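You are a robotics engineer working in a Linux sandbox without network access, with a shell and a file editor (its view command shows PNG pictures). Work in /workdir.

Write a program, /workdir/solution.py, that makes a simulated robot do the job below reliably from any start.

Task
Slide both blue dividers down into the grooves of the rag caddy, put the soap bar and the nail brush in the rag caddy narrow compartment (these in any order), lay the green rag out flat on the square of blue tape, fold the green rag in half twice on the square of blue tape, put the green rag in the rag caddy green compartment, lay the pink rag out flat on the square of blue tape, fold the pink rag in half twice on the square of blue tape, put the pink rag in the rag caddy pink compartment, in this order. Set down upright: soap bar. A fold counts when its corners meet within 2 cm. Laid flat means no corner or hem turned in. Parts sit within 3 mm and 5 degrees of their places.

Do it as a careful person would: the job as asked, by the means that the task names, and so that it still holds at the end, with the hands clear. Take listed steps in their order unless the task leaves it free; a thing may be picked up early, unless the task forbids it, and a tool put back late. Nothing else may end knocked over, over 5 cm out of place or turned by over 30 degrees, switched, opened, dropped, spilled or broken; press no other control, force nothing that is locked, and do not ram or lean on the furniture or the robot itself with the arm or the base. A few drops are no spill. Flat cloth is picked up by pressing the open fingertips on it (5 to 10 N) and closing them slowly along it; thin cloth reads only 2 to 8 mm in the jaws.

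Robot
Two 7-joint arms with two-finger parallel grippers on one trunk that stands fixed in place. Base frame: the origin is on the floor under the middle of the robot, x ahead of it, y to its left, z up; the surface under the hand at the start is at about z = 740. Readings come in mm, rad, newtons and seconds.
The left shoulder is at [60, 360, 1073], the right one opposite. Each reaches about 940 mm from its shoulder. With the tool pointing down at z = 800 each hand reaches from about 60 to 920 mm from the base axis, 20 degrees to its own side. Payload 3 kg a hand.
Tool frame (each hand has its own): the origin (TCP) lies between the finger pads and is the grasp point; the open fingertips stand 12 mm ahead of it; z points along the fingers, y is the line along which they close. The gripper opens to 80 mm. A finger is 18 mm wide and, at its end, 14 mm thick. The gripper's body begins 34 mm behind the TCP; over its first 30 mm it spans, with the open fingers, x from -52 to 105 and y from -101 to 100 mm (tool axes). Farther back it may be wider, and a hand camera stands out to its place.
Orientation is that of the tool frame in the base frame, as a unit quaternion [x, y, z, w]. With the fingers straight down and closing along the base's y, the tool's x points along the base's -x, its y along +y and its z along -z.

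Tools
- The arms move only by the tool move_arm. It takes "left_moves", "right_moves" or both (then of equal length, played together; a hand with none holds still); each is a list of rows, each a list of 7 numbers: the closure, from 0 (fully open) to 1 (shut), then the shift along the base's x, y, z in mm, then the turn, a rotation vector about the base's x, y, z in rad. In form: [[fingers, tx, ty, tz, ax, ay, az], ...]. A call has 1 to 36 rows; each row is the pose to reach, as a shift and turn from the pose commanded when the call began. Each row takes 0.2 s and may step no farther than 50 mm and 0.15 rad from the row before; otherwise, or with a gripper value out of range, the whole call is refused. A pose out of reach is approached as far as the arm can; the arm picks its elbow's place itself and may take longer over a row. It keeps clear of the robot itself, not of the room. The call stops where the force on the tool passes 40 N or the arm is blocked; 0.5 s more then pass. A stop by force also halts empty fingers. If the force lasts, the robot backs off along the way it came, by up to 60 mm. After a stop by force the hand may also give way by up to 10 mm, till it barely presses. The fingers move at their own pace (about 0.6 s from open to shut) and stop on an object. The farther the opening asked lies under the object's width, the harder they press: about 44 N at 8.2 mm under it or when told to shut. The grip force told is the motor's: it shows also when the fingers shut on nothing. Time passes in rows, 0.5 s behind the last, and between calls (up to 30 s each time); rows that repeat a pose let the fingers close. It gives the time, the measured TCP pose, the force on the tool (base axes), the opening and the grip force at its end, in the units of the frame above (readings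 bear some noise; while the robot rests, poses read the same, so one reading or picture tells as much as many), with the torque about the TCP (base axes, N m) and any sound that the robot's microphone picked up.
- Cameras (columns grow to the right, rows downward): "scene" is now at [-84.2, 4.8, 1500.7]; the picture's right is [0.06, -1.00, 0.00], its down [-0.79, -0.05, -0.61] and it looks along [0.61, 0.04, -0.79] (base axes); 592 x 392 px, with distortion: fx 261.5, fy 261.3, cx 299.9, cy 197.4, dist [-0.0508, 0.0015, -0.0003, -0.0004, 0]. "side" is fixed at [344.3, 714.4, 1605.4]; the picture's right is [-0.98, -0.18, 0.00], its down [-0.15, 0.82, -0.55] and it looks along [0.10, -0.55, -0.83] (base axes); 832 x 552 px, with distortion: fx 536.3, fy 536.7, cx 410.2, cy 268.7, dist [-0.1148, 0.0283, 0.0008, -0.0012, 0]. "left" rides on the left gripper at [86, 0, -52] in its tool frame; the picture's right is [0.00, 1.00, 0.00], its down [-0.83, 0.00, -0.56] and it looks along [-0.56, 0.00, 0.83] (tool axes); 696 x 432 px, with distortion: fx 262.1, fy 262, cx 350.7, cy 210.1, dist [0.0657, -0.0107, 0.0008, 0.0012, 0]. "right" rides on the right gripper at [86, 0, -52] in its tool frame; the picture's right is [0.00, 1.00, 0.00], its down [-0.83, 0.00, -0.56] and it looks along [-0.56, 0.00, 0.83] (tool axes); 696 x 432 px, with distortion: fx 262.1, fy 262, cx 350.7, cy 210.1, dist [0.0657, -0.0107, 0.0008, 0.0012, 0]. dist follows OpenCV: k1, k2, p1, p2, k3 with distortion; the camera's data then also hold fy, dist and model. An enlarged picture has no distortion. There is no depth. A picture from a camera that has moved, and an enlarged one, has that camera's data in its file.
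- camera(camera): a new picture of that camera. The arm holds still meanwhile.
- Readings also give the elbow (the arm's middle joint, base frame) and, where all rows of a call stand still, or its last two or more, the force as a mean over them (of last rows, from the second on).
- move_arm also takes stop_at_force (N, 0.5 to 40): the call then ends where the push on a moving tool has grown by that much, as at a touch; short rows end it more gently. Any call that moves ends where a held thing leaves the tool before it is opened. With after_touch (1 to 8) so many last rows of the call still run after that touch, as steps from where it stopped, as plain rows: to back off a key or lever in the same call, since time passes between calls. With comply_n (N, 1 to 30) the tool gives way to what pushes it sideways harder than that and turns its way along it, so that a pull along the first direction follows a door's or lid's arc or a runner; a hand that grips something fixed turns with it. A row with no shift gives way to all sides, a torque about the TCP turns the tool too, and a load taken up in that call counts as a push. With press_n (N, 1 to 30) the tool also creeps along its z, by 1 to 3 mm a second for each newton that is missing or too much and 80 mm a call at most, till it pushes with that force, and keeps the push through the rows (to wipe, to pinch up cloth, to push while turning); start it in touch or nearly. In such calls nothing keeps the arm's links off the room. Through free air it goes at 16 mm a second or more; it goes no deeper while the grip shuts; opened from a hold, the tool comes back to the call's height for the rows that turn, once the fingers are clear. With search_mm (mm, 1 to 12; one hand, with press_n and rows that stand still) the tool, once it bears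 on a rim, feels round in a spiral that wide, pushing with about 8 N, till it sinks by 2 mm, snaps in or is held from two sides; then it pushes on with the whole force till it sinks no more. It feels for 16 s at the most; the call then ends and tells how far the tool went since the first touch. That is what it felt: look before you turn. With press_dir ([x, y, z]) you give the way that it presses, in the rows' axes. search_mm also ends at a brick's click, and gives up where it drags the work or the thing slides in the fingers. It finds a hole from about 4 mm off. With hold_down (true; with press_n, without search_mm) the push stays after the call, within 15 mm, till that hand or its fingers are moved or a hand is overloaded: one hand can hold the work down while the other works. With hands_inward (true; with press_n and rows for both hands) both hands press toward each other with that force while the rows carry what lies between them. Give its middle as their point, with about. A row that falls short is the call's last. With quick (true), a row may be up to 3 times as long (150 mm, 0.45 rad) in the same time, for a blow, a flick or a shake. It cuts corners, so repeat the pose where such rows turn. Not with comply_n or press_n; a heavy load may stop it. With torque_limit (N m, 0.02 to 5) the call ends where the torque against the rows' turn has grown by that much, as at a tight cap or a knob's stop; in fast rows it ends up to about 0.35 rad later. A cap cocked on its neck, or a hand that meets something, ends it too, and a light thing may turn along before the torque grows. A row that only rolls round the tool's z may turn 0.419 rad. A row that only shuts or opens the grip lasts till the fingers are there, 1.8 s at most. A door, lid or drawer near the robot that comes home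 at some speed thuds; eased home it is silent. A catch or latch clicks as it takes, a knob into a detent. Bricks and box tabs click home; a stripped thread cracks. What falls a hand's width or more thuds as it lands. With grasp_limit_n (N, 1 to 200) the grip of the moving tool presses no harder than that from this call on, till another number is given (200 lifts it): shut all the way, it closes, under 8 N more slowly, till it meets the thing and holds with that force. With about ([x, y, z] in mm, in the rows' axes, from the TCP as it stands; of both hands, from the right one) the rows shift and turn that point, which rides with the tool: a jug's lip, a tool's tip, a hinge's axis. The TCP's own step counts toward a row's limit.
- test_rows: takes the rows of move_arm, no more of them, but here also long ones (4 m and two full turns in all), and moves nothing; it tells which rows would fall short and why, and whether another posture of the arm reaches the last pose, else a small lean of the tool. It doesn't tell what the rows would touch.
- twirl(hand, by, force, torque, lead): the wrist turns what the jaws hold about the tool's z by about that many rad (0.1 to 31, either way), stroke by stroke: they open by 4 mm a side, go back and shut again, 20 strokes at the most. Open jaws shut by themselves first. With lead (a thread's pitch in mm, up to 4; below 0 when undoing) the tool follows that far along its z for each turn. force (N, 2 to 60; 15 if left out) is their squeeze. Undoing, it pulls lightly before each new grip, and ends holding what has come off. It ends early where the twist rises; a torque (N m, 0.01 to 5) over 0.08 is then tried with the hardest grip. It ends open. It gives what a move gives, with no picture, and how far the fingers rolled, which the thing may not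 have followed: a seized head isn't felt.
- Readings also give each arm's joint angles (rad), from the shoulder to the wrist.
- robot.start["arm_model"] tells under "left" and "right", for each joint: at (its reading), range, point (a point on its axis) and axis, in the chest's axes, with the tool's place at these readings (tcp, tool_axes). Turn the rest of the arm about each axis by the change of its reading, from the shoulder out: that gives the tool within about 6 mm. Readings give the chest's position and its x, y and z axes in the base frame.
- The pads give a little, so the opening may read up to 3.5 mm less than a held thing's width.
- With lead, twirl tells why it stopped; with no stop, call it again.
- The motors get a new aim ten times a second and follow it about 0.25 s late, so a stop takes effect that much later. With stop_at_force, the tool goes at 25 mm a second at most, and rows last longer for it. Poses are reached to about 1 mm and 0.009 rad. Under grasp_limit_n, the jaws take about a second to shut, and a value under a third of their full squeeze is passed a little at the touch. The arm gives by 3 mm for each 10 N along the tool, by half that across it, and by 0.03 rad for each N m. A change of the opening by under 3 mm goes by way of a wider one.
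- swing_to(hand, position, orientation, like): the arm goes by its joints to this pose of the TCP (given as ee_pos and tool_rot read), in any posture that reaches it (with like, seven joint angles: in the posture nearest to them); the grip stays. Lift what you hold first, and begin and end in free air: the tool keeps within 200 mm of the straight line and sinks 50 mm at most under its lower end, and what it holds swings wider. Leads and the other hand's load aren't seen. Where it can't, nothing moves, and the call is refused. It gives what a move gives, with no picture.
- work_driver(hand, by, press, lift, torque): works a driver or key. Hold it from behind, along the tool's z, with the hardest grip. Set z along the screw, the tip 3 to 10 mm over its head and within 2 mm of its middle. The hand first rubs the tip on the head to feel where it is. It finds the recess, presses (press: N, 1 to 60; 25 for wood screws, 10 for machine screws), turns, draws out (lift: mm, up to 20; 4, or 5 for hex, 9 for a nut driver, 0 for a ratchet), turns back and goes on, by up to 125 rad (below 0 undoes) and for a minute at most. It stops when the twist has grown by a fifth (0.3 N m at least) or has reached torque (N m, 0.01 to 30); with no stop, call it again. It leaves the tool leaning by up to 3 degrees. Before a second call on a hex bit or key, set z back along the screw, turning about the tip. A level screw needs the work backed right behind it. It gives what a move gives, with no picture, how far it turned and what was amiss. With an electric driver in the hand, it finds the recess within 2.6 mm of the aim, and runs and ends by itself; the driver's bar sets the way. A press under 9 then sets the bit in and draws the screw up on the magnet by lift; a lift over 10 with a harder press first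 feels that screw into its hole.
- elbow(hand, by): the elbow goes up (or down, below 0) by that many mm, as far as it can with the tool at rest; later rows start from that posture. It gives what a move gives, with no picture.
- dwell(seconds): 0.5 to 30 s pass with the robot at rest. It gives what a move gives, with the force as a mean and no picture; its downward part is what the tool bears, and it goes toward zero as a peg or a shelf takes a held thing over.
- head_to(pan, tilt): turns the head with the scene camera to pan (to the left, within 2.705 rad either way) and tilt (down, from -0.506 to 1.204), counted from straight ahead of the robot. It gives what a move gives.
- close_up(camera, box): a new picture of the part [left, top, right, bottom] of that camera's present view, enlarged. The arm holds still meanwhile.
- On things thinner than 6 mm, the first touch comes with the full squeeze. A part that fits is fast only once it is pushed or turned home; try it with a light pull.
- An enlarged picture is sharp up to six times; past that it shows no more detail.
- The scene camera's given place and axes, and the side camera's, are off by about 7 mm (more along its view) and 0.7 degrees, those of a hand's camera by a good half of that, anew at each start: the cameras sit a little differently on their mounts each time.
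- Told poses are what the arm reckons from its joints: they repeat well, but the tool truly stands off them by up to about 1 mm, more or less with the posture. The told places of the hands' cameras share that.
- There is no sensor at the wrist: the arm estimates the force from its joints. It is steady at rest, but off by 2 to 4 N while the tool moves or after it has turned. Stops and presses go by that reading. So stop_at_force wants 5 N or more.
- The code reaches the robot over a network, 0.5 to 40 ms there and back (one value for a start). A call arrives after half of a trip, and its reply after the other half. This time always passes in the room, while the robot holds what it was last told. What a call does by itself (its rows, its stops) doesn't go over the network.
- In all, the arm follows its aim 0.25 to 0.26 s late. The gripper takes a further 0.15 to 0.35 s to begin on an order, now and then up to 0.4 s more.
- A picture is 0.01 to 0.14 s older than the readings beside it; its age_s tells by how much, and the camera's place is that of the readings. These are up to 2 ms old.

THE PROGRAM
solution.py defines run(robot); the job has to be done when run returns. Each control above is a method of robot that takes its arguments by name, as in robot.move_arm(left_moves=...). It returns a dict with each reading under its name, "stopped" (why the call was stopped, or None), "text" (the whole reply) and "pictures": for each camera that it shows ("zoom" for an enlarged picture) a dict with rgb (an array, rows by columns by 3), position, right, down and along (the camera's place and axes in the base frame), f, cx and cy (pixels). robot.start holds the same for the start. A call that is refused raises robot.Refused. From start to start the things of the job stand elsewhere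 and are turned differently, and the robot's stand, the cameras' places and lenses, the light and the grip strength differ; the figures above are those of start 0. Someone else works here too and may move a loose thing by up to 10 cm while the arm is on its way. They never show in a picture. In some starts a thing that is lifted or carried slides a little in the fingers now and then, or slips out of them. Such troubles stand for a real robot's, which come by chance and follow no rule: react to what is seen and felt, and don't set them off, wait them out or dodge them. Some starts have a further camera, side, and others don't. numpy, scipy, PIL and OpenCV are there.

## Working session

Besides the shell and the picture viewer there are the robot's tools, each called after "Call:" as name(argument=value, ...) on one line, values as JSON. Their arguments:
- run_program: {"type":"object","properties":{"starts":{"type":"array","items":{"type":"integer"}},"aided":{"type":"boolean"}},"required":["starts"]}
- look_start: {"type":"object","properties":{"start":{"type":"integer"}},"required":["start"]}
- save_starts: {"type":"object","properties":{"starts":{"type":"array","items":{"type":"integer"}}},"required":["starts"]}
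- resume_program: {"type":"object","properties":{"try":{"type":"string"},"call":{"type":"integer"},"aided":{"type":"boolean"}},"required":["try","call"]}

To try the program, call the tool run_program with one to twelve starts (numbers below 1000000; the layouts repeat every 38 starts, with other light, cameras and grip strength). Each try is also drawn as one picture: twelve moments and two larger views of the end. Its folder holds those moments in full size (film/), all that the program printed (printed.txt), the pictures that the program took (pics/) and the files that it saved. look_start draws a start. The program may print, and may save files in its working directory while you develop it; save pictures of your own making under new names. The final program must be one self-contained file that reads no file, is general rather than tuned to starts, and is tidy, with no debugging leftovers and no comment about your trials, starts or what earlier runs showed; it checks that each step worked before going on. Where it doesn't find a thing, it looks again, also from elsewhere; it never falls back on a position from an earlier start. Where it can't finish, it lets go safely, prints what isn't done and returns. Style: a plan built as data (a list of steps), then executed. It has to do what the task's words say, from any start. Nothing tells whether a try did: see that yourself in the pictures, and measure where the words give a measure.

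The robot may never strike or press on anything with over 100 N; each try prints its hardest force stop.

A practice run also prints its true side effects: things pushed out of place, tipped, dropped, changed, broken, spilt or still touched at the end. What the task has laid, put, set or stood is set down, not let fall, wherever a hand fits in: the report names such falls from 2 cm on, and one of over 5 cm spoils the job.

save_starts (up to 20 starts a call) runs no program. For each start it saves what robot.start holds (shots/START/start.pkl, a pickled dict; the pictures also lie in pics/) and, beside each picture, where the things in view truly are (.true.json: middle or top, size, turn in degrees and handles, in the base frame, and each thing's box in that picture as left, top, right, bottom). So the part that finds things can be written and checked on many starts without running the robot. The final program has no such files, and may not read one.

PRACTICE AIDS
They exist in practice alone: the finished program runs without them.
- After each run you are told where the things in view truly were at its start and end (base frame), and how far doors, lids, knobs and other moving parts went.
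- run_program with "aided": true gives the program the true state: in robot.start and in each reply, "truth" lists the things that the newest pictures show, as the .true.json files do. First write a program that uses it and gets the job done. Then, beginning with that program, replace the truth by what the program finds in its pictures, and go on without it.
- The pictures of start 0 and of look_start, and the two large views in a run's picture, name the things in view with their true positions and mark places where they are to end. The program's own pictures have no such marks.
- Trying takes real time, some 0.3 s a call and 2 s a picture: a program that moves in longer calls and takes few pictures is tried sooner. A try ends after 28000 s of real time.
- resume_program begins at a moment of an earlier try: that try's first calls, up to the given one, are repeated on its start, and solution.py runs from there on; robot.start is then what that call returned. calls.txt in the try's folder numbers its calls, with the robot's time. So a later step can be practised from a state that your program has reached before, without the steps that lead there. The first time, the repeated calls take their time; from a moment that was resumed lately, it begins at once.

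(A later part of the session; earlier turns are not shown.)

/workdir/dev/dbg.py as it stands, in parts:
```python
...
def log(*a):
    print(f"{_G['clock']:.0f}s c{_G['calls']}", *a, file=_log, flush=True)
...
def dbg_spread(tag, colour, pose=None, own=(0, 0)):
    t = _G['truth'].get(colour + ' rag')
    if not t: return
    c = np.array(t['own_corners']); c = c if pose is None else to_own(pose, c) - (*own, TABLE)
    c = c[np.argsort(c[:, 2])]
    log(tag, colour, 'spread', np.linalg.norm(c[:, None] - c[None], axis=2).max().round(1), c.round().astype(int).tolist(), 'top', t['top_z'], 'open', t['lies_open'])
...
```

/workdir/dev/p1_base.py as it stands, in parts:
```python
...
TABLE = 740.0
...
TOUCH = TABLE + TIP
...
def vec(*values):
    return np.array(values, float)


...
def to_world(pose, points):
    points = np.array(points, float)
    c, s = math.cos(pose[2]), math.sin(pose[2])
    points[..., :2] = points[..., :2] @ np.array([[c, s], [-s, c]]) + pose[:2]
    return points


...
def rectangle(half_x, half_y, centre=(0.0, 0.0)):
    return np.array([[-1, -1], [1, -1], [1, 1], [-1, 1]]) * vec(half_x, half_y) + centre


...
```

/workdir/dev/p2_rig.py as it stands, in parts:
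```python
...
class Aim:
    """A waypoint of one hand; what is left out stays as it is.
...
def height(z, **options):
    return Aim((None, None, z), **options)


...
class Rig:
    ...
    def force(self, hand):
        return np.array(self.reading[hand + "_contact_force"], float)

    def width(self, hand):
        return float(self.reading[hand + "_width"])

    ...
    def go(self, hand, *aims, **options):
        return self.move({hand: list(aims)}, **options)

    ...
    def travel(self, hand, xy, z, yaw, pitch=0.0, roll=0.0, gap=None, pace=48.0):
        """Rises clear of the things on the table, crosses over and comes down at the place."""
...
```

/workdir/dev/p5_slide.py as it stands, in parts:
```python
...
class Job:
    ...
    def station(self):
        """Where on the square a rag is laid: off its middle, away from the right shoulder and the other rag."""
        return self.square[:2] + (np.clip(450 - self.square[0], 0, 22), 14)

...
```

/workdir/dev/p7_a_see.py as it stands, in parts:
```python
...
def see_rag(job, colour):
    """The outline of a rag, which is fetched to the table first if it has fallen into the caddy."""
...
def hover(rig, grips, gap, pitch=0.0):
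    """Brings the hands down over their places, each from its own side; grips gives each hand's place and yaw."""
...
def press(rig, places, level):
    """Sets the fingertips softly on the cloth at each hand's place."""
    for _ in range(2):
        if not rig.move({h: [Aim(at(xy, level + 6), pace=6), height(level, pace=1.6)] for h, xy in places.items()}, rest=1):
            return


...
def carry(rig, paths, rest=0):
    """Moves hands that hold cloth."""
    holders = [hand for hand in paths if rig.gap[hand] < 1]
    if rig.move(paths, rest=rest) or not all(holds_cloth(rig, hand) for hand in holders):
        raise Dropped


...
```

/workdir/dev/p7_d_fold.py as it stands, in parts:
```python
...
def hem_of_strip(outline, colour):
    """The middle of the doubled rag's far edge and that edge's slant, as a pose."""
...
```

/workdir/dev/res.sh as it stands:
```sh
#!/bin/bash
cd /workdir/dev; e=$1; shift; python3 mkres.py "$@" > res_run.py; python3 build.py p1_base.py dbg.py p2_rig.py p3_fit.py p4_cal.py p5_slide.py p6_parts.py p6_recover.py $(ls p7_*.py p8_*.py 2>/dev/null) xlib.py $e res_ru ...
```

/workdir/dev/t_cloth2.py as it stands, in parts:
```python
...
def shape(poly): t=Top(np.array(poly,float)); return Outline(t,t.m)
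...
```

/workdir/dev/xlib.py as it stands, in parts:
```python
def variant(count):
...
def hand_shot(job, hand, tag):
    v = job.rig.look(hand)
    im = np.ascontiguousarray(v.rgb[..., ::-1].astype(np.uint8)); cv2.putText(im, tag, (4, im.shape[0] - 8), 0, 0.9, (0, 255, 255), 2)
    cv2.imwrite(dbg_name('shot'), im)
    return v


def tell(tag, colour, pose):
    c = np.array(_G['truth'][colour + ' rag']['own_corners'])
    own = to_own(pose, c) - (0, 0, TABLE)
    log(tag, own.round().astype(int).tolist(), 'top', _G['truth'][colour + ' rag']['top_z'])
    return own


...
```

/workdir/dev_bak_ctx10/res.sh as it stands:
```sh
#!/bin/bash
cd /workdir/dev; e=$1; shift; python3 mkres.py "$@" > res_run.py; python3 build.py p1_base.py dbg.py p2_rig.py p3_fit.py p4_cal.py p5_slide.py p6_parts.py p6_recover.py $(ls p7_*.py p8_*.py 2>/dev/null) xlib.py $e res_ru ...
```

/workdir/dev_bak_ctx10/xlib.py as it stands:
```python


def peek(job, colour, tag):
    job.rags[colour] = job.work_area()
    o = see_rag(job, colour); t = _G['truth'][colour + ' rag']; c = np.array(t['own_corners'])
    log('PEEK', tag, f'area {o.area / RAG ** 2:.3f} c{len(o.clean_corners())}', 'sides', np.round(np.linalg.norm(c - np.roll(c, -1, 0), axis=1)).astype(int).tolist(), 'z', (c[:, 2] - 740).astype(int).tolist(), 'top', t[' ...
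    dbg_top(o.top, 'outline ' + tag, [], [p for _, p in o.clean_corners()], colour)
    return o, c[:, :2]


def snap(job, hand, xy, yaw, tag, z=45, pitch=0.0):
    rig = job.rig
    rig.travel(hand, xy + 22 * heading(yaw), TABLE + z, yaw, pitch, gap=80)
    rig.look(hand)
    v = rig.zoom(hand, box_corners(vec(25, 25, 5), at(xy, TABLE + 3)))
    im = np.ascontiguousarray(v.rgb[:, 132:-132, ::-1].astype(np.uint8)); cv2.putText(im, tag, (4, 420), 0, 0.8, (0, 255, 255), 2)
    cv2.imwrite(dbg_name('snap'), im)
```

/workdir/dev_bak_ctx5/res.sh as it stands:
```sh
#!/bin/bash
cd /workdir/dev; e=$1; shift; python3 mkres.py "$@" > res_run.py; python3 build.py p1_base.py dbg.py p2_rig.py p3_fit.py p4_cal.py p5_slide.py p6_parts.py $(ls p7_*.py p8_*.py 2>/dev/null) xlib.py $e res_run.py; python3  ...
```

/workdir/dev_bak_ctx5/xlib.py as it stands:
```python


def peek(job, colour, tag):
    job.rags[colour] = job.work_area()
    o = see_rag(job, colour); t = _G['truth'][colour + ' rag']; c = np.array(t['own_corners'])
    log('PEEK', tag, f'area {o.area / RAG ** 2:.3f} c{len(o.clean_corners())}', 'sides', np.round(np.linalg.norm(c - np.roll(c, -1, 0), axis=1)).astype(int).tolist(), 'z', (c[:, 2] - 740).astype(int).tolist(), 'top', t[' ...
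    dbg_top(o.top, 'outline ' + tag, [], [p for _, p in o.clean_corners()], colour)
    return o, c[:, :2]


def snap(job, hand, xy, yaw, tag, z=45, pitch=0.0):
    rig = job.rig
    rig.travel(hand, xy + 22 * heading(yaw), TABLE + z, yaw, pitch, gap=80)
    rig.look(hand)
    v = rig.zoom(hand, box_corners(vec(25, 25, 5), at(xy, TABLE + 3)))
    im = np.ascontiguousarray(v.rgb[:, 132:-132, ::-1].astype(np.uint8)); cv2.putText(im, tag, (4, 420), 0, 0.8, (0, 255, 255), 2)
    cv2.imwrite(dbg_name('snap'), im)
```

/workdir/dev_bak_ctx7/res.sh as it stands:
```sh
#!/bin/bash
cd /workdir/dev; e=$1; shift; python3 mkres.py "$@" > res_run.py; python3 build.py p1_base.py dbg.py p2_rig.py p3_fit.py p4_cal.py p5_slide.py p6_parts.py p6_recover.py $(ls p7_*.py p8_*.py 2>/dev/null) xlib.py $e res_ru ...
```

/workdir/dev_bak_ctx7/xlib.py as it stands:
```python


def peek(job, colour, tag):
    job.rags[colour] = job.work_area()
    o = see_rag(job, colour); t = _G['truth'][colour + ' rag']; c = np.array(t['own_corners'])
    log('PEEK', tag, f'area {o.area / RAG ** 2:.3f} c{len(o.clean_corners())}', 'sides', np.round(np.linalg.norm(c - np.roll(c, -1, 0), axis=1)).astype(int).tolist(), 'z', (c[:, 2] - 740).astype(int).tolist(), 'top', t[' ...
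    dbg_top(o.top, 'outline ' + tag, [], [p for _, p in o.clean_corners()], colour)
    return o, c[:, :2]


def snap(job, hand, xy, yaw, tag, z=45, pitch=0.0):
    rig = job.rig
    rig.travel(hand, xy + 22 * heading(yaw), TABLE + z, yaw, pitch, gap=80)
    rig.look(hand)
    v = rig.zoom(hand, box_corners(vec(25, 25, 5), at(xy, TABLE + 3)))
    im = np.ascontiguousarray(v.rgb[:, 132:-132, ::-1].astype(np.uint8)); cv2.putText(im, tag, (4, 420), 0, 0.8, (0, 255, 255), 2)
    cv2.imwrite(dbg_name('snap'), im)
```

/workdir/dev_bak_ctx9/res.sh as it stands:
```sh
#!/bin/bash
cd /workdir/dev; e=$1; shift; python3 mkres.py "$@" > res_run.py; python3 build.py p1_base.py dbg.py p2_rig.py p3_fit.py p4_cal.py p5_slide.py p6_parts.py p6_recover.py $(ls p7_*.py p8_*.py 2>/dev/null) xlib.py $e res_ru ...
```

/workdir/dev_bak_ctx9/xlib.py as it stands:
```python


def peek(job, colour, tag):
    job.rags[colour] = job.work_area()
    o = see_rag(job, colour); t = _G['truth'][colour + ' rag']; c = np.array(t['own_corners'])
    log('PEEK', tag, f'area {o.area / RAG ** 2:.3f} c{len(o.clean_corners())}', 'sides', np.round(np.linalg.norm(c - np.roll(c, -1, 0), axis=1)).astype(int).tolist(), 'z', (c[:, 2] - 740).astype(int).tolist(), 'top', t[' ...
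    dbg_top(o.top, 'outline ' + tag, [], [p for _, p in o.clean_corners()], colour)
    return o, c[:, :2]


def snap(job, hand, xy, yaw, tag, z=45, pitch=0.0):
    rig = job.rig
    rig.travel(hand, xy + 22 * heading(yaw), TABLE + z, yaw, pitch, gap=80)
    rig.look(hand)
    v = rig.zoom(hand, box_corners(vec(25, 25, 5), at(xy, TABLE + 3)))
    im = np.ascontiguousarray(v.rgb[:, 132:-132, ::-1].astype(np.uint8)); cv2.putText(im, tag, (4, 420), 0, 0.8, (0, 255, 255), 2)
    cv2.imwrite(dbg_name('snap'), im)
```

```bash
cd /workdir/dev; for r in 045 046 047; do grep -vE "corner err|strip slant|pressed \||pinched \|" ../runs/${r}_start2/log.txt | cut -c1-180; done; cat > t_s.py <<'EOF'
import glob,cv2,numpy as np,re,sys
w=int(sys.argv[1]); rows=[]
for r in sys.argv[2:]:
    fs=sorted(glob.glob(f'/workdir/runs/{r}_start*/d*_shot.jpg'),key=lambda f:int(re.search(r'/d(\d+)_',f)[1]))
    ims=[]
    for f in fs:
        im=cv2.imread(f)
        if im.shape[1]==696:
            lab=im[-36:,:200].copy(); im=np.ascontiguousarray(im[::-1,::-1][:330,100:600]); im[-36:,:200]=lab
        ims.append(cv2.resize(im,(w,int(w*0.66)),interpolation=cv2.INTER_AREA))
    rows.append(np.hstack(ims))
W=max(r.shape[1] for r in rows)
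cv2.imwrite('/tmp/m.png',np.vstack([np.pad(r,((0,0),(0,W-r.shape[1]),(0,0))) for r in rows]))
EOF
python3 t_s.py 380 045 046 047
```

```text
0s c1 variant {'gap': 80}
338s c16    strip box 133.6 268.0 0.493
338s c16 FOLD1 miss [ 7.  -1.2  7. ] [6.  0.9 3. ] corners [[-12, -131, 1], [-5, -132, 8], [-7, 131, 5], [-1, 131, 8]] top 761.0
338s c17 strip [[-1, 131, 8], [-7, 131, 5], [-12, -131, 1], [-5, -132, 8]] top 761.0
347s c19 pressed [np.float64(11.4), np.float64(12.4)]
353s c20 widths [5.3, 5.7]
353s c22 pinched [[1, 94, 8], [-5, 95, 6], [-9, -92, 1], [-1, -94, 9]] top 776.0
356s c24 hung [[10, -3, 28], [-5, -7, 26], [-19, -20, 25], [-11, -24, 29]] top 891.0
356s c24 widths [3.2, 5.5]
360s c26 down [[11, 32, 1], [3, 28, 1], [-12, 22, 4], [-3, 21, 10]] top 791.0
362s c29 open [[11, 32, 1], [3, 28, 1], [-12, 22, 5], [-3, 22, 13]] top 762.0
362s c29 INVERTED green spread 25.4 [[515, -107, 741], [507, -111, 741], [492, -117, 745], [501, -117, 753]] top 762.0 open 0.26
362s c29 done
0s c1 variant {'gap': 68}
346s c16    strip box 132.7 270.1 0.494
346s c16 FOLD1 miss [ 6.  -2.1  7. ] [ 7.  -0.1  2. ] corners [[-11, -130, 1], [-5, -132, 8], [-8, 132, 6], [-1, 132, 8]] top 758.0
346s c17 strip [[-1, 132, 8], [-8, 132, 6], [-11, -130, 1], [-5, -132, 8]] top 758.0
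355s c19 pressed [np.float64(9.9), np.float64(11.7)]
360s c20 widths [3.6, 6.7]
360s c22 pinched [[-1, 103, 6], [-12, 107, 7], [-10, -102, 1], [-4, -102, 9]] top 768.0
363s c24 hung [[-7, -2, 18], [-31, -6, 7], [-22, -22, 19], [-16, -26, 22]] top 888.0
363s c24 widths [3.4, 4.6]
367s c26 down [[-8, 17, 1], [-28, 1, 1], [-19, 7, 3], [-10, 6, 11]] top 783.0
369s c29 open [[-9, 16, 1], [-28, 1, 1], [-19, 7, 4], [-11, 7, 12]] top 768.0
369s c29 INVERTED green spread 24.2 [[498, -123, 741], [479, -138, 741], [488, -132, 744], [496, -132, 752]] top 768.0 open 0.26
369s c29 done
0s c1 variant {'gap': 80, 'off': (4, -3)}
344s c16    strip box 132.3 269.2 0.492
344s c16 FOLD1 miss [ 6.  -1.1  7. ] [ 6.  -0.1  2. ] corners [[-11, -131, 1], [-5, -132, 8], [-7, 132, 6], [-1, 132, 8]] top 759.0
344s c17 strip [[-1, 132, 8], [-7, 132, 6], [-11, -131, 1], [-5, -132, 8]] top 759.0
353s c19 pressed [np.float64(8.8), np.float64(11.2)]
356s c20 widths [3.8, 7.4]
356s c22 pinched [[0, 96, 6], [-9, 100, 7], [-11, -95, 1], [-8, -96, 9]] top 771.0
359s c24 hung [[-22, 5, 12], [-44, 5, 3], [-17, -18, 26], [-14, -30, 29]] top 884.0
359s c24 widths [3.6, 5.9]
363s c26 down [[-18, 17, 1], [-48, 15, 1], [-5, 24, 1], [-5, 23, 10]] top 786.0
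366s c29 open [[-18, 17, 1], [-48, 16, 1], [-5, 23, 1], [-3, 22, 8]] top 770.0
366s c29 INVERTED green spread 45.9 [[488, -122, 741], [458, -123, 741], [501, -116, 741], [503, -117, 748]] top 770.0 open 0.26
366s c29 done
```

View /tmp/m.png

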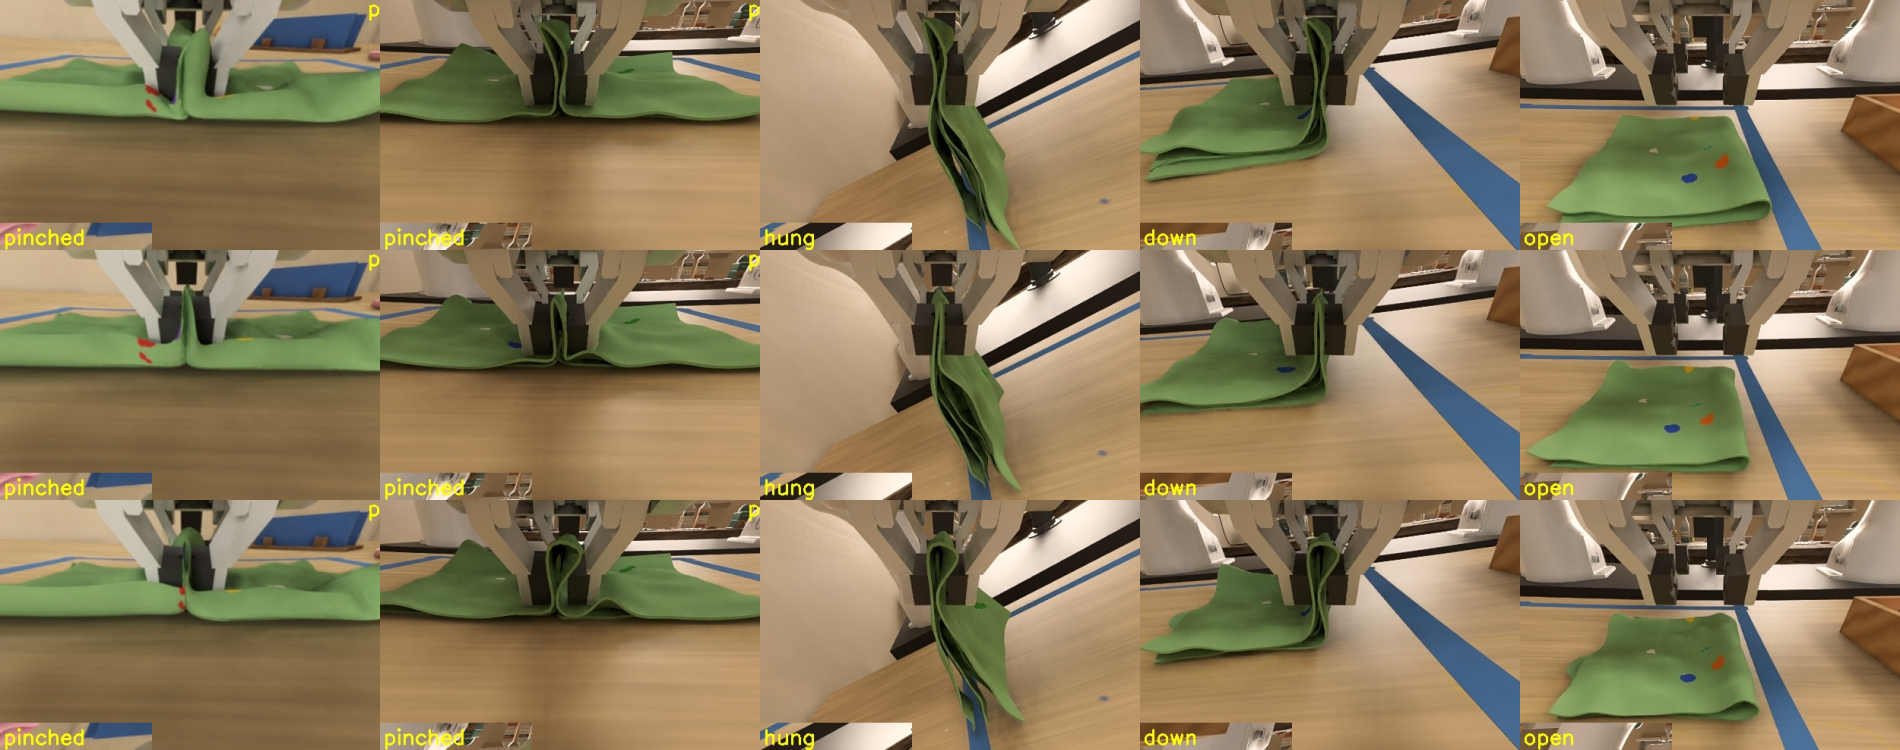

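```bash
cd /workdir/dev; cat >> xlib.py <<'EOF'


def from_far(job, tag, centre, z=40):
    rig = job.rig
    rig.travel('right', centre + (120, 0), TABLE + z + 40, math.pi, -0.3, gap=80)
    hand_shot(job, 'right', tag)


def single(job, colour, gap=80, push=1.0, at_x=-66, off=0, pre=0.5):
    rig, hem = job.rig, hem_of_strip(job.outline, colour)
    tell('strip', colour, hem)
    xy = to_world(hem, vec(at_x, off))
    hover(rig, {'left': (xy, hem[2])}, gap)
    press(rig, {'left': xy}, TOUCH - push + 2)
    log('pressed', rig.force('left')[2])
    rig.go('left', Aim(gap=0))
    log('widths', rig.width('left'))
    hand_shot(job, 'left', 'pinched'); tell('pinched', colour, hem)
    y = job.square[1]; top = 146 - (gap - 56) / 2
    carry(rig, {'left': [height(TABLE + 60, pace=25), height(TABLE + top + 8, pace=35), Aim((None, y - 130, None), 0, pace=30)]}, rest=2)
    hand_shot(job, 'left', 'hung'); tell('hung', colour, vec(hem[0], y - 130, 0)); log('widths', rig.width('left'))
    ramp = ((-130, top, pre), (-130, top - 14, pre), (20, top - 46, pre), (80, 70 - (gap - 56) / 4, 0.9 * pre), (110, 32, 0.1))
    carry(rig, {'left': [Aim((None, y + dy, TABLE + dz), roll=-roll, pace=25) for dy, dz, roll in ramp]})
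    rig.go('left', Aim(gap=24))
    rig.go('left', height(TABLE + 80, roll=0, pace=20))
    hand_shot(job, 'left', 'open'); tell('open', colour, vec(hem[0], y, 0))
    dbg_spread('SINGLE', colour)
EOF
cat > x2.py <<'EOF'

def exp(job, tag):
    colour = 'green'
    options = [dict(gap=80), dict(gap=62), dict(gap=80, off=4, at_x=-58)][variant(3)]
    log('variant', options)
    job.rags[colour] = rectangle(90, 150, job.station()); job.outline = see_rag(job, colour)
    single(job, colour, **options)
EOF
echo 0 > counter; grep -n "^1[4-7] " ../runs/045_start2/calls.txt | cut -c1-120; head -3 ../runs/045_start2/calls.txt | cut -c1-200; tail -2 ../runs/045_start2/calls.txt | cut -c1-200
```

```text
14:14 15.5 s close_up
15:15 15.6 s close_up
16:16 17.2 s close_up
17:17 17.4 s close_up
1 2.1 s move_arm
2 2.1 s camera
3 2.1 s camera
186 361.9 s move_arm
187 362.0 s camera
```

```bash
cd /workdir/dev; grep -E "^17[2-6] " ../runs/045_start2/calls.txt; ./res.sh x2.py 045:2:174
```

```text
172 336.8 s swing_to
173 338.4 s swing_to
174 338.4 s close_up
175 338.5 s camera
176 345.1 s move_arm
2825 lines
```

Call:
resume_program(try="045_start2", call=174, aided=true)

```text
start 2: the program crashed; ended at 338 s after 0 calls; force stops 0; side effects: none; picture: runs/048_start2/film.png
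truly, at the start (base frame, mm): rag caddy middle [420.0, 228.0, 760.0], turned 179.0 degrees; divider middle [660.0, -221.0, 769.0], turned 40.0 degrees; divider middle [631.0, -188.0, 769.0], turned 40.0 degrees; soap bar middle [747.0, -119.0, 764.0], turned 130.0 degrees; rag caddy narrow compartment top [417.0, 54.0, 746.0], turned 179.0 degrees; nail brush middle [796.0, -77.0, 764.0], turned 130.0 degrees; green rag middle [353.0, -435.0, 758.0], its own corners [[291.0, -530.0, 741.0], [336.0, -447.0, 741.0], [355.0, -308.0, 741.0], [341.0, -489.0, 771.0]], 27% lying open; square of blue tape top [440.0, -140.0, 740.0], turned -90.0 degrees; rag caddy green compartment top [422.0, 337.0, 746.0], turned 179.0 degrees; pink rag middle [575.0, -434.0, 759.0], its own corners [[623.0, -445.0, 741.0], [584.0, -342.0, 750.0], [528.0, -341.0, 741.0], [549.0, -554.0, 741.0]], 34% lying open; rag caddy pink compartment top [419.0, 163.0, 746.0], turned 179.0 degrees; divider board middle [695.0, -163.0, 750.0], turned 40.0 degrees
truly, at the end (base frame, mm): rag caddy middle [459.0, 327.0, 760.0], turned 179.0 degrees; divider middle [799.0, -360.0, 769.0], turned 41.0 degrees; divider middle [771.0, -327.0, 769.0], turned 41.0 degrees; soap bar middle [887.0, -258.0, 764.0], turned 131.0 degrees; rag caddy narrow compartment top [457.0, 154.0, 746.0], turned 179.0 degrees; nail brush middle [935.0, -216.0, 764.0], turned 131.0 degrees; green rag middle [436.0, -129.0, 743.0], its own corners [[500.0, 3.0, 748.0], [494.0, 2.0, 745.0], [495.0, -260.0, 741.0], [502.0, -261.0, 748.0]], 49% lying open; square of blue tape top [440.0, -140.0, 740.0], turned -90.0 degrees; rag caddy green compartment top [460.0, 436.0, 746.0], turned 179.0 degrees; pink rag middle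 [575.0, -434.0, 759.0], its own corners [[623.0, -445.0, 741.0], [584.0, -342.0, 750.0], [528.0, -341.0, 741.0], [549.0, -554.0, 741.0]], 34% lying open; rag caddy pink compartment top [458.0, 263.0, 746.0], turned 179.0 degrees
Traceback (most recent call last):
  File "solution.py", line 2816, in run
    rig.posture = st['posture']; job.square = np.array(st['square'])
                  ~~^^^^^^^^^^^
KeyError: 'posture'
```

Call:
resume_program(try="045_start2", call=174, aided=true)

```text
start 2: the program crashed; ended at 338 s after 0 calls; force stops 0; side effects: none; picture: runs/049_start2/film.png
truly, at the start (base frame, mm): rag caddy middle [420.0, 228.0, 760.0], turned 179.0 degrees; divider middle [660.0, -221.0, 769.0], turned 40.0 degrees; divider middle [631.0, -188.0, 769.0], turned 40.0 degrees; soap bar middle [747.0, -119.0, 764.0], turned 130.0 degrees; rag caddy narrow compartment top [417.0, 54.0, 746.0], turned 179.0 degrees; nail brush middle [796.0, -77.0, 764.0], turned 130.0 degrees; green rag middle [353.0, -435.0, 758.0], its own corners [[291.0, -530.0, 741.0], [336.0, -447.0, 741.0], [355.0, -308.0, 741.0], [341.0, -489.0, 771.0]], 27% lying open; square of blue tape top [440.0, -140.0, 740.0], turned -90.0 degrees; rag caddy green compartment top [422.0, 337.0, 746.0], turned 179.0 degrees; pink rag middle [575.0, -434.0, 759.0], its own corners [[623.0, -445.0, 741.0], [584.0, -342.0, 750.0], [528.0, -341.0, 741.0], [549.0, -554.0, 741.0]], 34% lying open; rag caddy pink compartment top [419.0, 163.0, 746.0], turned 179.0 degrees; divider board middle [695.0, -163.0, 750.0], turned 40.0 degrees
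truly, at the end (base frame, mm): rag caddy middle [459.0, 327.0, 760.0], turned 179.0 degrees; divider middle [799.0, -360.0, 769.0], turned 41.0 degrees; divider middle [771.0, -327.0, 769.0], turned 41.0 degrees; soap bar middle [887.0, -258.0, 764.0], turned 131.0 degrees; rag caddy narrow compartment top [457.0, 154.0, 746.0], turned 179.0 degrees; nail brush middle [935.0, -216.0, 764.0], turned 131.0 degrees; green rag middle [436.0, -129.0, 743.0], its own corners [[500.0, 3.0, 748.0], [494.0, 2.0, 745.0], [495.0, -260.0, 741.0], [502.0, -261.0, 748.0]], 49% lying open; square of blue tape top [440.0, -140.0, 740.0], turned -90.0 degrees; rag caddy green compartment top [460.0, 436.0, 746.0], turned 179.0 degrees; pink rag middle [575.0, -434.0, 759.0], its own corners [[623.0, -445.0, 741.0], [584.0, -342.0, 750.0], [528.0, -341.0, 741.0], [549.0, -554.0, 741.0]], 34% lying open; rag caddy pink compartment top [458.0, 263.0, 746.0], turned 179.0 degrees
Traceback (most recent call last):
  File "solution.py", line 2816, in run
    rig.posture = st['posture']; job.square = np.array(st['square'])
                  ~~^^^^^^^^^^^
KeyError: 'posture'
```

Call:
resume_program(try="045_start2", call=174, aided=true)

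```text
start 2: the program crashed; ended at 338 s after 0 calls; force stops 0; side effects: none; picture: runs/050_start2/film.png
truly, at the start (base frame, mm): rag caddy middle [420.0, 228.0, 760.0], turned 179.0 degrees; divider middle [660.0, -221.0, 769.0], turned 40.0 degrees; divider middle [631.0, -188.0, 769.0], turned 40.0 degrees; soap bar middle [747.0, -119.0, 764.0], turned 130.0 degrees; rag caddy narrow compartment top [417.0, 54.0, 746.0], turned 179.0 degrees; nail brush middle [796.0, -77.0, 764.0], turned 130.0 degrees; green rag middle [353.0, -435.0, 758.0], its own corners [[291.0, -530.0, 741.0], [336.0, -447.0, 741.0], [355.0, -308.0, 741.0], [341.0, -489.0, 771.0]], 27% lying open; square of blue tape top [440.0, -140.0, 740.0], turned -90.0 degrees; rag caddy green compartment top [422.0, 337.0, 746.0], turned 179.0 degrees; pink rag middle [575.0, -434.0, 759.0], its own corners [[623.0, -445.0, 741.0], [584.0, -342.0, 750.0], [528.0, -341.0, 741.0], [549.0, -554.0, 741.0]], 34% lying open; rag caddy pink compartment top [419.0, 163.0, 746.0], turned 179.0 degrees; divider board middle [695.0, -163.0, 750.0], turned 40.0 degrees
truly, at the end (base frame, mm): rag caddy middle [459.0, 327.0, 760.0], turned 179.0 degrees; divider middle [799.0, -360.0, 769.0], turned 41.0 degrees; divider middle [771.0, -327.0, 769.0], turned 41.0 degrees; soap bar middle [887.0, -258.0, 764.0], turned 131.0 degrees; rag caddy narrow compartment top [457.0, 154.0, 746.0], turned 179.0 degrees; nail brush middle [935.0, -216.0, 764.0], turned 131.0 degrees; green rag middle [436.0, -129.0, 743.0], its own corners [[500.0, 3.0, 748.0], [494.0, 2.0, 745.0], [495.0, -260.0, 741.0], [502.0, -261.0, 748.0]], 49% lying open; square of blue tape top [440.0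, -140.0, 740.0], turned -90.0 degrees; rag caddy green compartment top [460.0, 436.0, 746.0], turned 179.0 degrees; pink rag middle [575.0, -434.0, 759.0], its own corners [[623.0, -445.0, 741.0], [584.0, -342.0, 750.0], [528.0, -341.0, 741.0], [549.0, -554.0, 741.0]], 34% lying open; rag caddy pink compartment top [458.0, 263.0, 746.0], turned 179.0 degrees
Traceback (most recent call last):
  File "solution.py", line 2816, in run
    rig.posture = st['posture']; job.square = np.array(st['square'])
                  ~~^^^^^^^^^^^
KeyError: 'posture'
```

```bash
cd /workdir/dev; sed -i "s/rig.posture = st\['posture'\]; //" mkres.py; ./res.sh x2.py 045:2:174; echo 0 > counter
```

```text
2825 lines
```

Call:
resume_program(try="045_start2", call=174, aided=true)

```text
start 2: the program ran to its end; ended at 357 s after 12 calls; force stops 0; side effects: none; picture: runs/051_start2/film.png
truly, at the start (base frame, mm): rag caddy middle [420.0, 228.0, 760.0], turned 179.0 degrees; divider middle [660.0, -221.0, 769.0], turned 40.0 degrees; divider middle [631.0, -188.0, 769.0], turned 40.0 degrees; soap bar middle [747.0, -119.0, 764.0], turned 130.0 degrees; rag caddy narrow compartment top [417.0, 54.0, 746.0], turned 179.0 degrees; nail brush middle [796.0, -77.0, 764.0], turned 130.0 degrees; green rag middle [353.0, -435.0, 758.0], its own corners [[291.0, -530.0, 741.0], [336.0, -447.0, 741.0], [355.0, -308.0, 741.0], [341.0, -489.0, 771.0]], 27% lying open; square of blue tape top [440.0, -140.0, 740.0], turned -90.0 degrees; rag caddy green compartment top [422.0, 337.0, 746.0], turned 179.0 degrees; pink rag middle [575.0, -434.0, 759.0], its own corners [[623.0, -445.0, 741.0], [584.0, -342.0, 750.0], [528.0, -341.0, 741.0], [549.0, -554.0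, 741.0]], 34% lying open; rag caddy pink compartment top [419.0, 163.0, 746.0], turned 179.0 degrees; divider board middle [695.0, -163.0, 750.0], turned 40.0 degrees
truly, at the end (base frame, mm): rag caddy middle [459.0, 327.0, 760.0], turned 179.0 degrees; divider middle [799.0, -360.0, 769.0], turned 41.0 degrees; divider middle [771.0, -327.0, 769.0], turned 41.0 degrees; soap bar middle [887.0, -258.0, 764.0], turned 131.0 degrees; rag caddy narrow compartment top [457.0, 154.0, 746.0], turned 179.0 degrees; nail brush middle [935.0, -216.0, 764.0], turned 131.0 degrees; green rag middle [438.0, -59.0, 748.0], its own corners [[515.0, -103.0, 741.0], [499.0, -117.0, 741.0], [494.0, -119.0, 745.0], [502.0, -118.0, 753.0]], 23% lying open; square of blue tape top [440.0, -140.0, 740.0], turned -90.0 degrees; rag caddy green compartment top [460.0, 436.0, 746.0], turned 179.0 degrees; pink rag middle [575.0, -434.0, 759.0], its own corners [[623.0, -445.0, 741.0], [584.0, -342.0, 750.0], [528.0, -341.0, 741.0], [549.0, -554.0, 741.0]], 34% lying open; rag caddy pink compartment top [458.0, 263.0, 746.0], turned 179.0 degrees
```

Call:
resume_program(try="045_start2", call=174, aided=true)

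```text
start 2: the program ran to its end; ended at 360 s after 12 calls; force stops 0; side effects: none; picture: runs/052_start2/film.png
truly, at the start (base frame, mm): rag caddy middle [420.0, 228.0, 760.0], turned 179.0 degrees; divider middle [660.0, -221.0, 769.0], turned 40.0 degrees; divider middle [631.0, -188.0, 769.0], turned 40.0 degrees; soap bar middle [747.0, -119.0, 764.0], turned 130.0 degrees; rag caddy narrow compartment top [417.0, 54.0, 746.0], turned 179.0 degrees; nail brush middle [796.0, -77.0, 764.0], turned 130.0 degrees; green rag middle [353.0, -435.0, 758.0], its own corners [[291.0, -530.0, 741.0], [336.0, -447.0, 741.0], [355.0, -308.0, 741.0], [341.0, -489.0, 771.0]], 27% lying open; square of blue tape top [440.0, -140.0, 740.0], turned -90.0 degrees; rag caddy green compartment top [422.0, 337.0, 746.0], turned 179.0 degrees; pink rag middle [575.0, -434.0, 759.0], its own corners [[623.0, -445.0, 741.0], [584.0, -342.0, 750.0], [528.0, -341.0, 741.0], [549.0, -554.0, 741.0]], 34% lying open; rag caddy pink compartment top [419.0, 163.0, 746.0], turned 179.0 degrees; divider board middle [695.0, -163.0, 750.0], turned 40.0 degrees
truly, at the end (base frame, mm): rag caddy middle [459.0, 327.0, 760.0], turned 179.0 degrees; divider middle [799.0, -360.0, 769.0], turned 41.0 degrees; divider middle [771.0, -327.0, 769.0], turned 41.0 degrees; soap bar middle [887.0, -258.0, 764.0], turned 131.0 degrees; rag caddy narrow compartment top [457.0, 154.0, 746.0], turned 179.0 degrees; nail brush middle [935.0, -216.0, 764.0], turned 131.0 degrees; green rag middle [439.0, -68.0, 747.0], its own corners [[516.0, -114.0, 741.0], [503.0, -125.0, 741.0], [494.0, -132.0, 745.0], [505.0, -126.0, 754.0]], 25% lying open; square of blue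 tape top [440.0, -140.0, 740.0], turned -90.0 degrees; rag caddy green compartment top [460.0, 436.0, 746.0], turned 179.0 degrees; pink rag middle [575.0, -434.0, 759.0], its own corners [[623.0, -445.0, 741.0], [584.0, -342.0, 750.0], [528.0, -341.0, 741.0], [549.0, -554.0, 741.0]], 34% lying open; rag caddy pink compartment top [458.0, 263.0, 746.0], turned 179.0 degrees
```

Call:
resume_program(try="045_start2", call=174, aided=true)

```text
start 2: the program ran to its end; ended at 356 s after 12 calls; force stops 0; side effects: none; picture: runs/053_start2/film.png
truly, at the start (base frame, mm): rag caddy middle [420.0, 228.0, 760.0], turned 179.0 degrees; divider middle [660.0, -221.0, 769.0], turned 40.0 degrees; divider middle [631.0, -188.0, 769.0], turned 40.0 degrees; soap bar middle [747.0, -119.0, 764.0], turned 130.0 degrees; rag caddy narrow compartment top [417.0, 54.0, 746.0], turned 179.0 degrees; nail brush middle [796.0, -77.0, 764.0], turned 130.0 degrees; green rag middle [353.0, -435.0, 758.0], its own corners [[291.0, -530.0, 741.0], [336.0, -447.0, 741.0], [355.0, -308.0, 741.0], [341.0, -489.0, 771.0]], 27% lying open; square of blue tape top [440.0, -140.0, 740.0], turned -90.0 degrees; rag caddy green compartment top [422.0, 337.0, 746.0], turned 179.0 degrees; pink rag middle [575.0, -434.0, 759.0], its own corners [[623.0, -445.0, 741.0], [584.0, -342.0, 750.0], [528.0, -341.0, 741.0], [549.0, -554.0, 741.0]], 34% lying open; rag caddy pink compartment top [419.0, 163.0, 746.0], turned 179.0 degrees; divider board middle [695.0, -163.0, 750.0], turned 40.0 degrees
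truly, at the end (base frame, mm): rag caddy middle [459.0, 327.0, 760.0], turned 179.0 degrees; divider middle [799.0, -360.0, 769.0], turned 41.0 degrees; divider middle [771.0, -327.0, 769.0], turned 41.0 degrees; soap bar middle [887.0, -258.0, 764.0], turned 131.0 degrees; rag caddy narrow compartment top [457.0, 154.0, 746.0], turned 179.0 degrees; nail brush middle [935.0, -216.0, 764.0], turned 131.0 degrees; green rag middle [438.0, -61.0, 749.0], its own corners [[506.0, -98.0, 741.0], [489.0, -115.0, 741.0], [498.0, -129.0, 741.0], [502.0, -129.0, 746.0]], 26% lying open; square of blue tape top [440.0, -140.0, 740.0], turned -90.0 degrees; rag caddy green compartment top [460.0, 436.0, 746.0], turned 179.0 degrees; pink rag middle [575.0, -434.0, 759.0], its own corners [[623.0, -445.0, 741.0], [584.0, -342.0, 750.0], [528.0, -341.0, 741.0], [549.0, -554.0, 741.0]], 34% lying open; rag caddy pink compartment top [458.0, 263.0, 746.0], turned 179.0 degrees
```

```bash
cd /workdir/dev; for r in 051 052 053; do grep -vE "corner err|strip slant|pressed \||pinched \||FOLD1|done" ../runs/${r}_start2/log.txt | cut -c1-130; done;python3 t_s.py 480 051 052 053
```

```text
0s c1 variant {'gap': 80}
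0s c2 strip [[-1, 131, 8], [-7, 131, 5], [-12, -131, 1], [-5, -132, 8]] top 761.0
345s c4 pressed 5.7
347s c5 widths 7.0
347s c6 pinched [[-3, 96, 8], [-9, 95, 6], [-11, -94, 1], [-3, -95, 8]] top 772.0
350s c8 hung [[0, 22, 39], [-16, 9, 31], [-19, -14, 31], [-7, -23, 36]] top 897.0
350s c8 widths 7.0
356s c12 open [[11, 36, 1], [-5, 22, 1], [-10, 20, 5], [-2, 21, 13]] top 772.0
356s c12 SINGLE green spread 26.7 [[515, -103, 741], [499, -117, 741], [494, -119, 745], [502, -118, 753]] top 772.0 open 0.23
0s c1 variant {'gap': 62}
0s c2 strip [[-1, 131, 8], [-7, 131, 5], [-12, -131, 1], [-5, -132, 8]] top 761.0
345s c4 pressed 7.0
350s c5 widths 7.8
350s c6 pinched [[-2, 105, 8], [-8, 105, 6], [-13, -107, 1], [-6, -107, 9]] top 774.0
353s c8 hung [[6, 8, 37], [-11, 2, 30], [-25, -18, 24], [-14, -36, 33]] top 896.0
353s c8 widths 7.6
360s c12 open [[12, 25, 1], [-1, 14, 1], [-10, 7, 5], [1, 13, 14]] top 779.0
360s c12 SINGLE green spread 28.7 [[516, -114, 741], [503, -125, 741], [494, -132, 745], [505, -126, 754]] top 779.0 open 0.25
0s c1 variant {'gap': 80, 'off': 4, 'at_x': -58}
0s c2 strip [[-1, 131, 8], [-7, 131, 5], [-12, -131, 1], [-5, -132, 8]] top 761.0
345s c4 pressed 6.3
347s c5 widths 5.7
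347s c6 pinched [[1, 92, 9], [-6, 93, 6], [-8, -99, 1], [-1, -99, 7]] top 779.0
350s c8 hung [[-9, 25, 39], [-22, 8, 33], [-13, -13, 21], [-7, -19, 23]] top 890.0
350s c8 widths 5.1
356s c12 open [[2, 41, 1], [-15, 24, 1], [-6, 10, 1], [-2, 10, 6]] top 773.0
356s c12 SINGLE green spread 32.0 [[506, -98, 741], [489, -115, 741], [498, -129, 741], [502, -129, 746]] top 773.0 open 0.26
```

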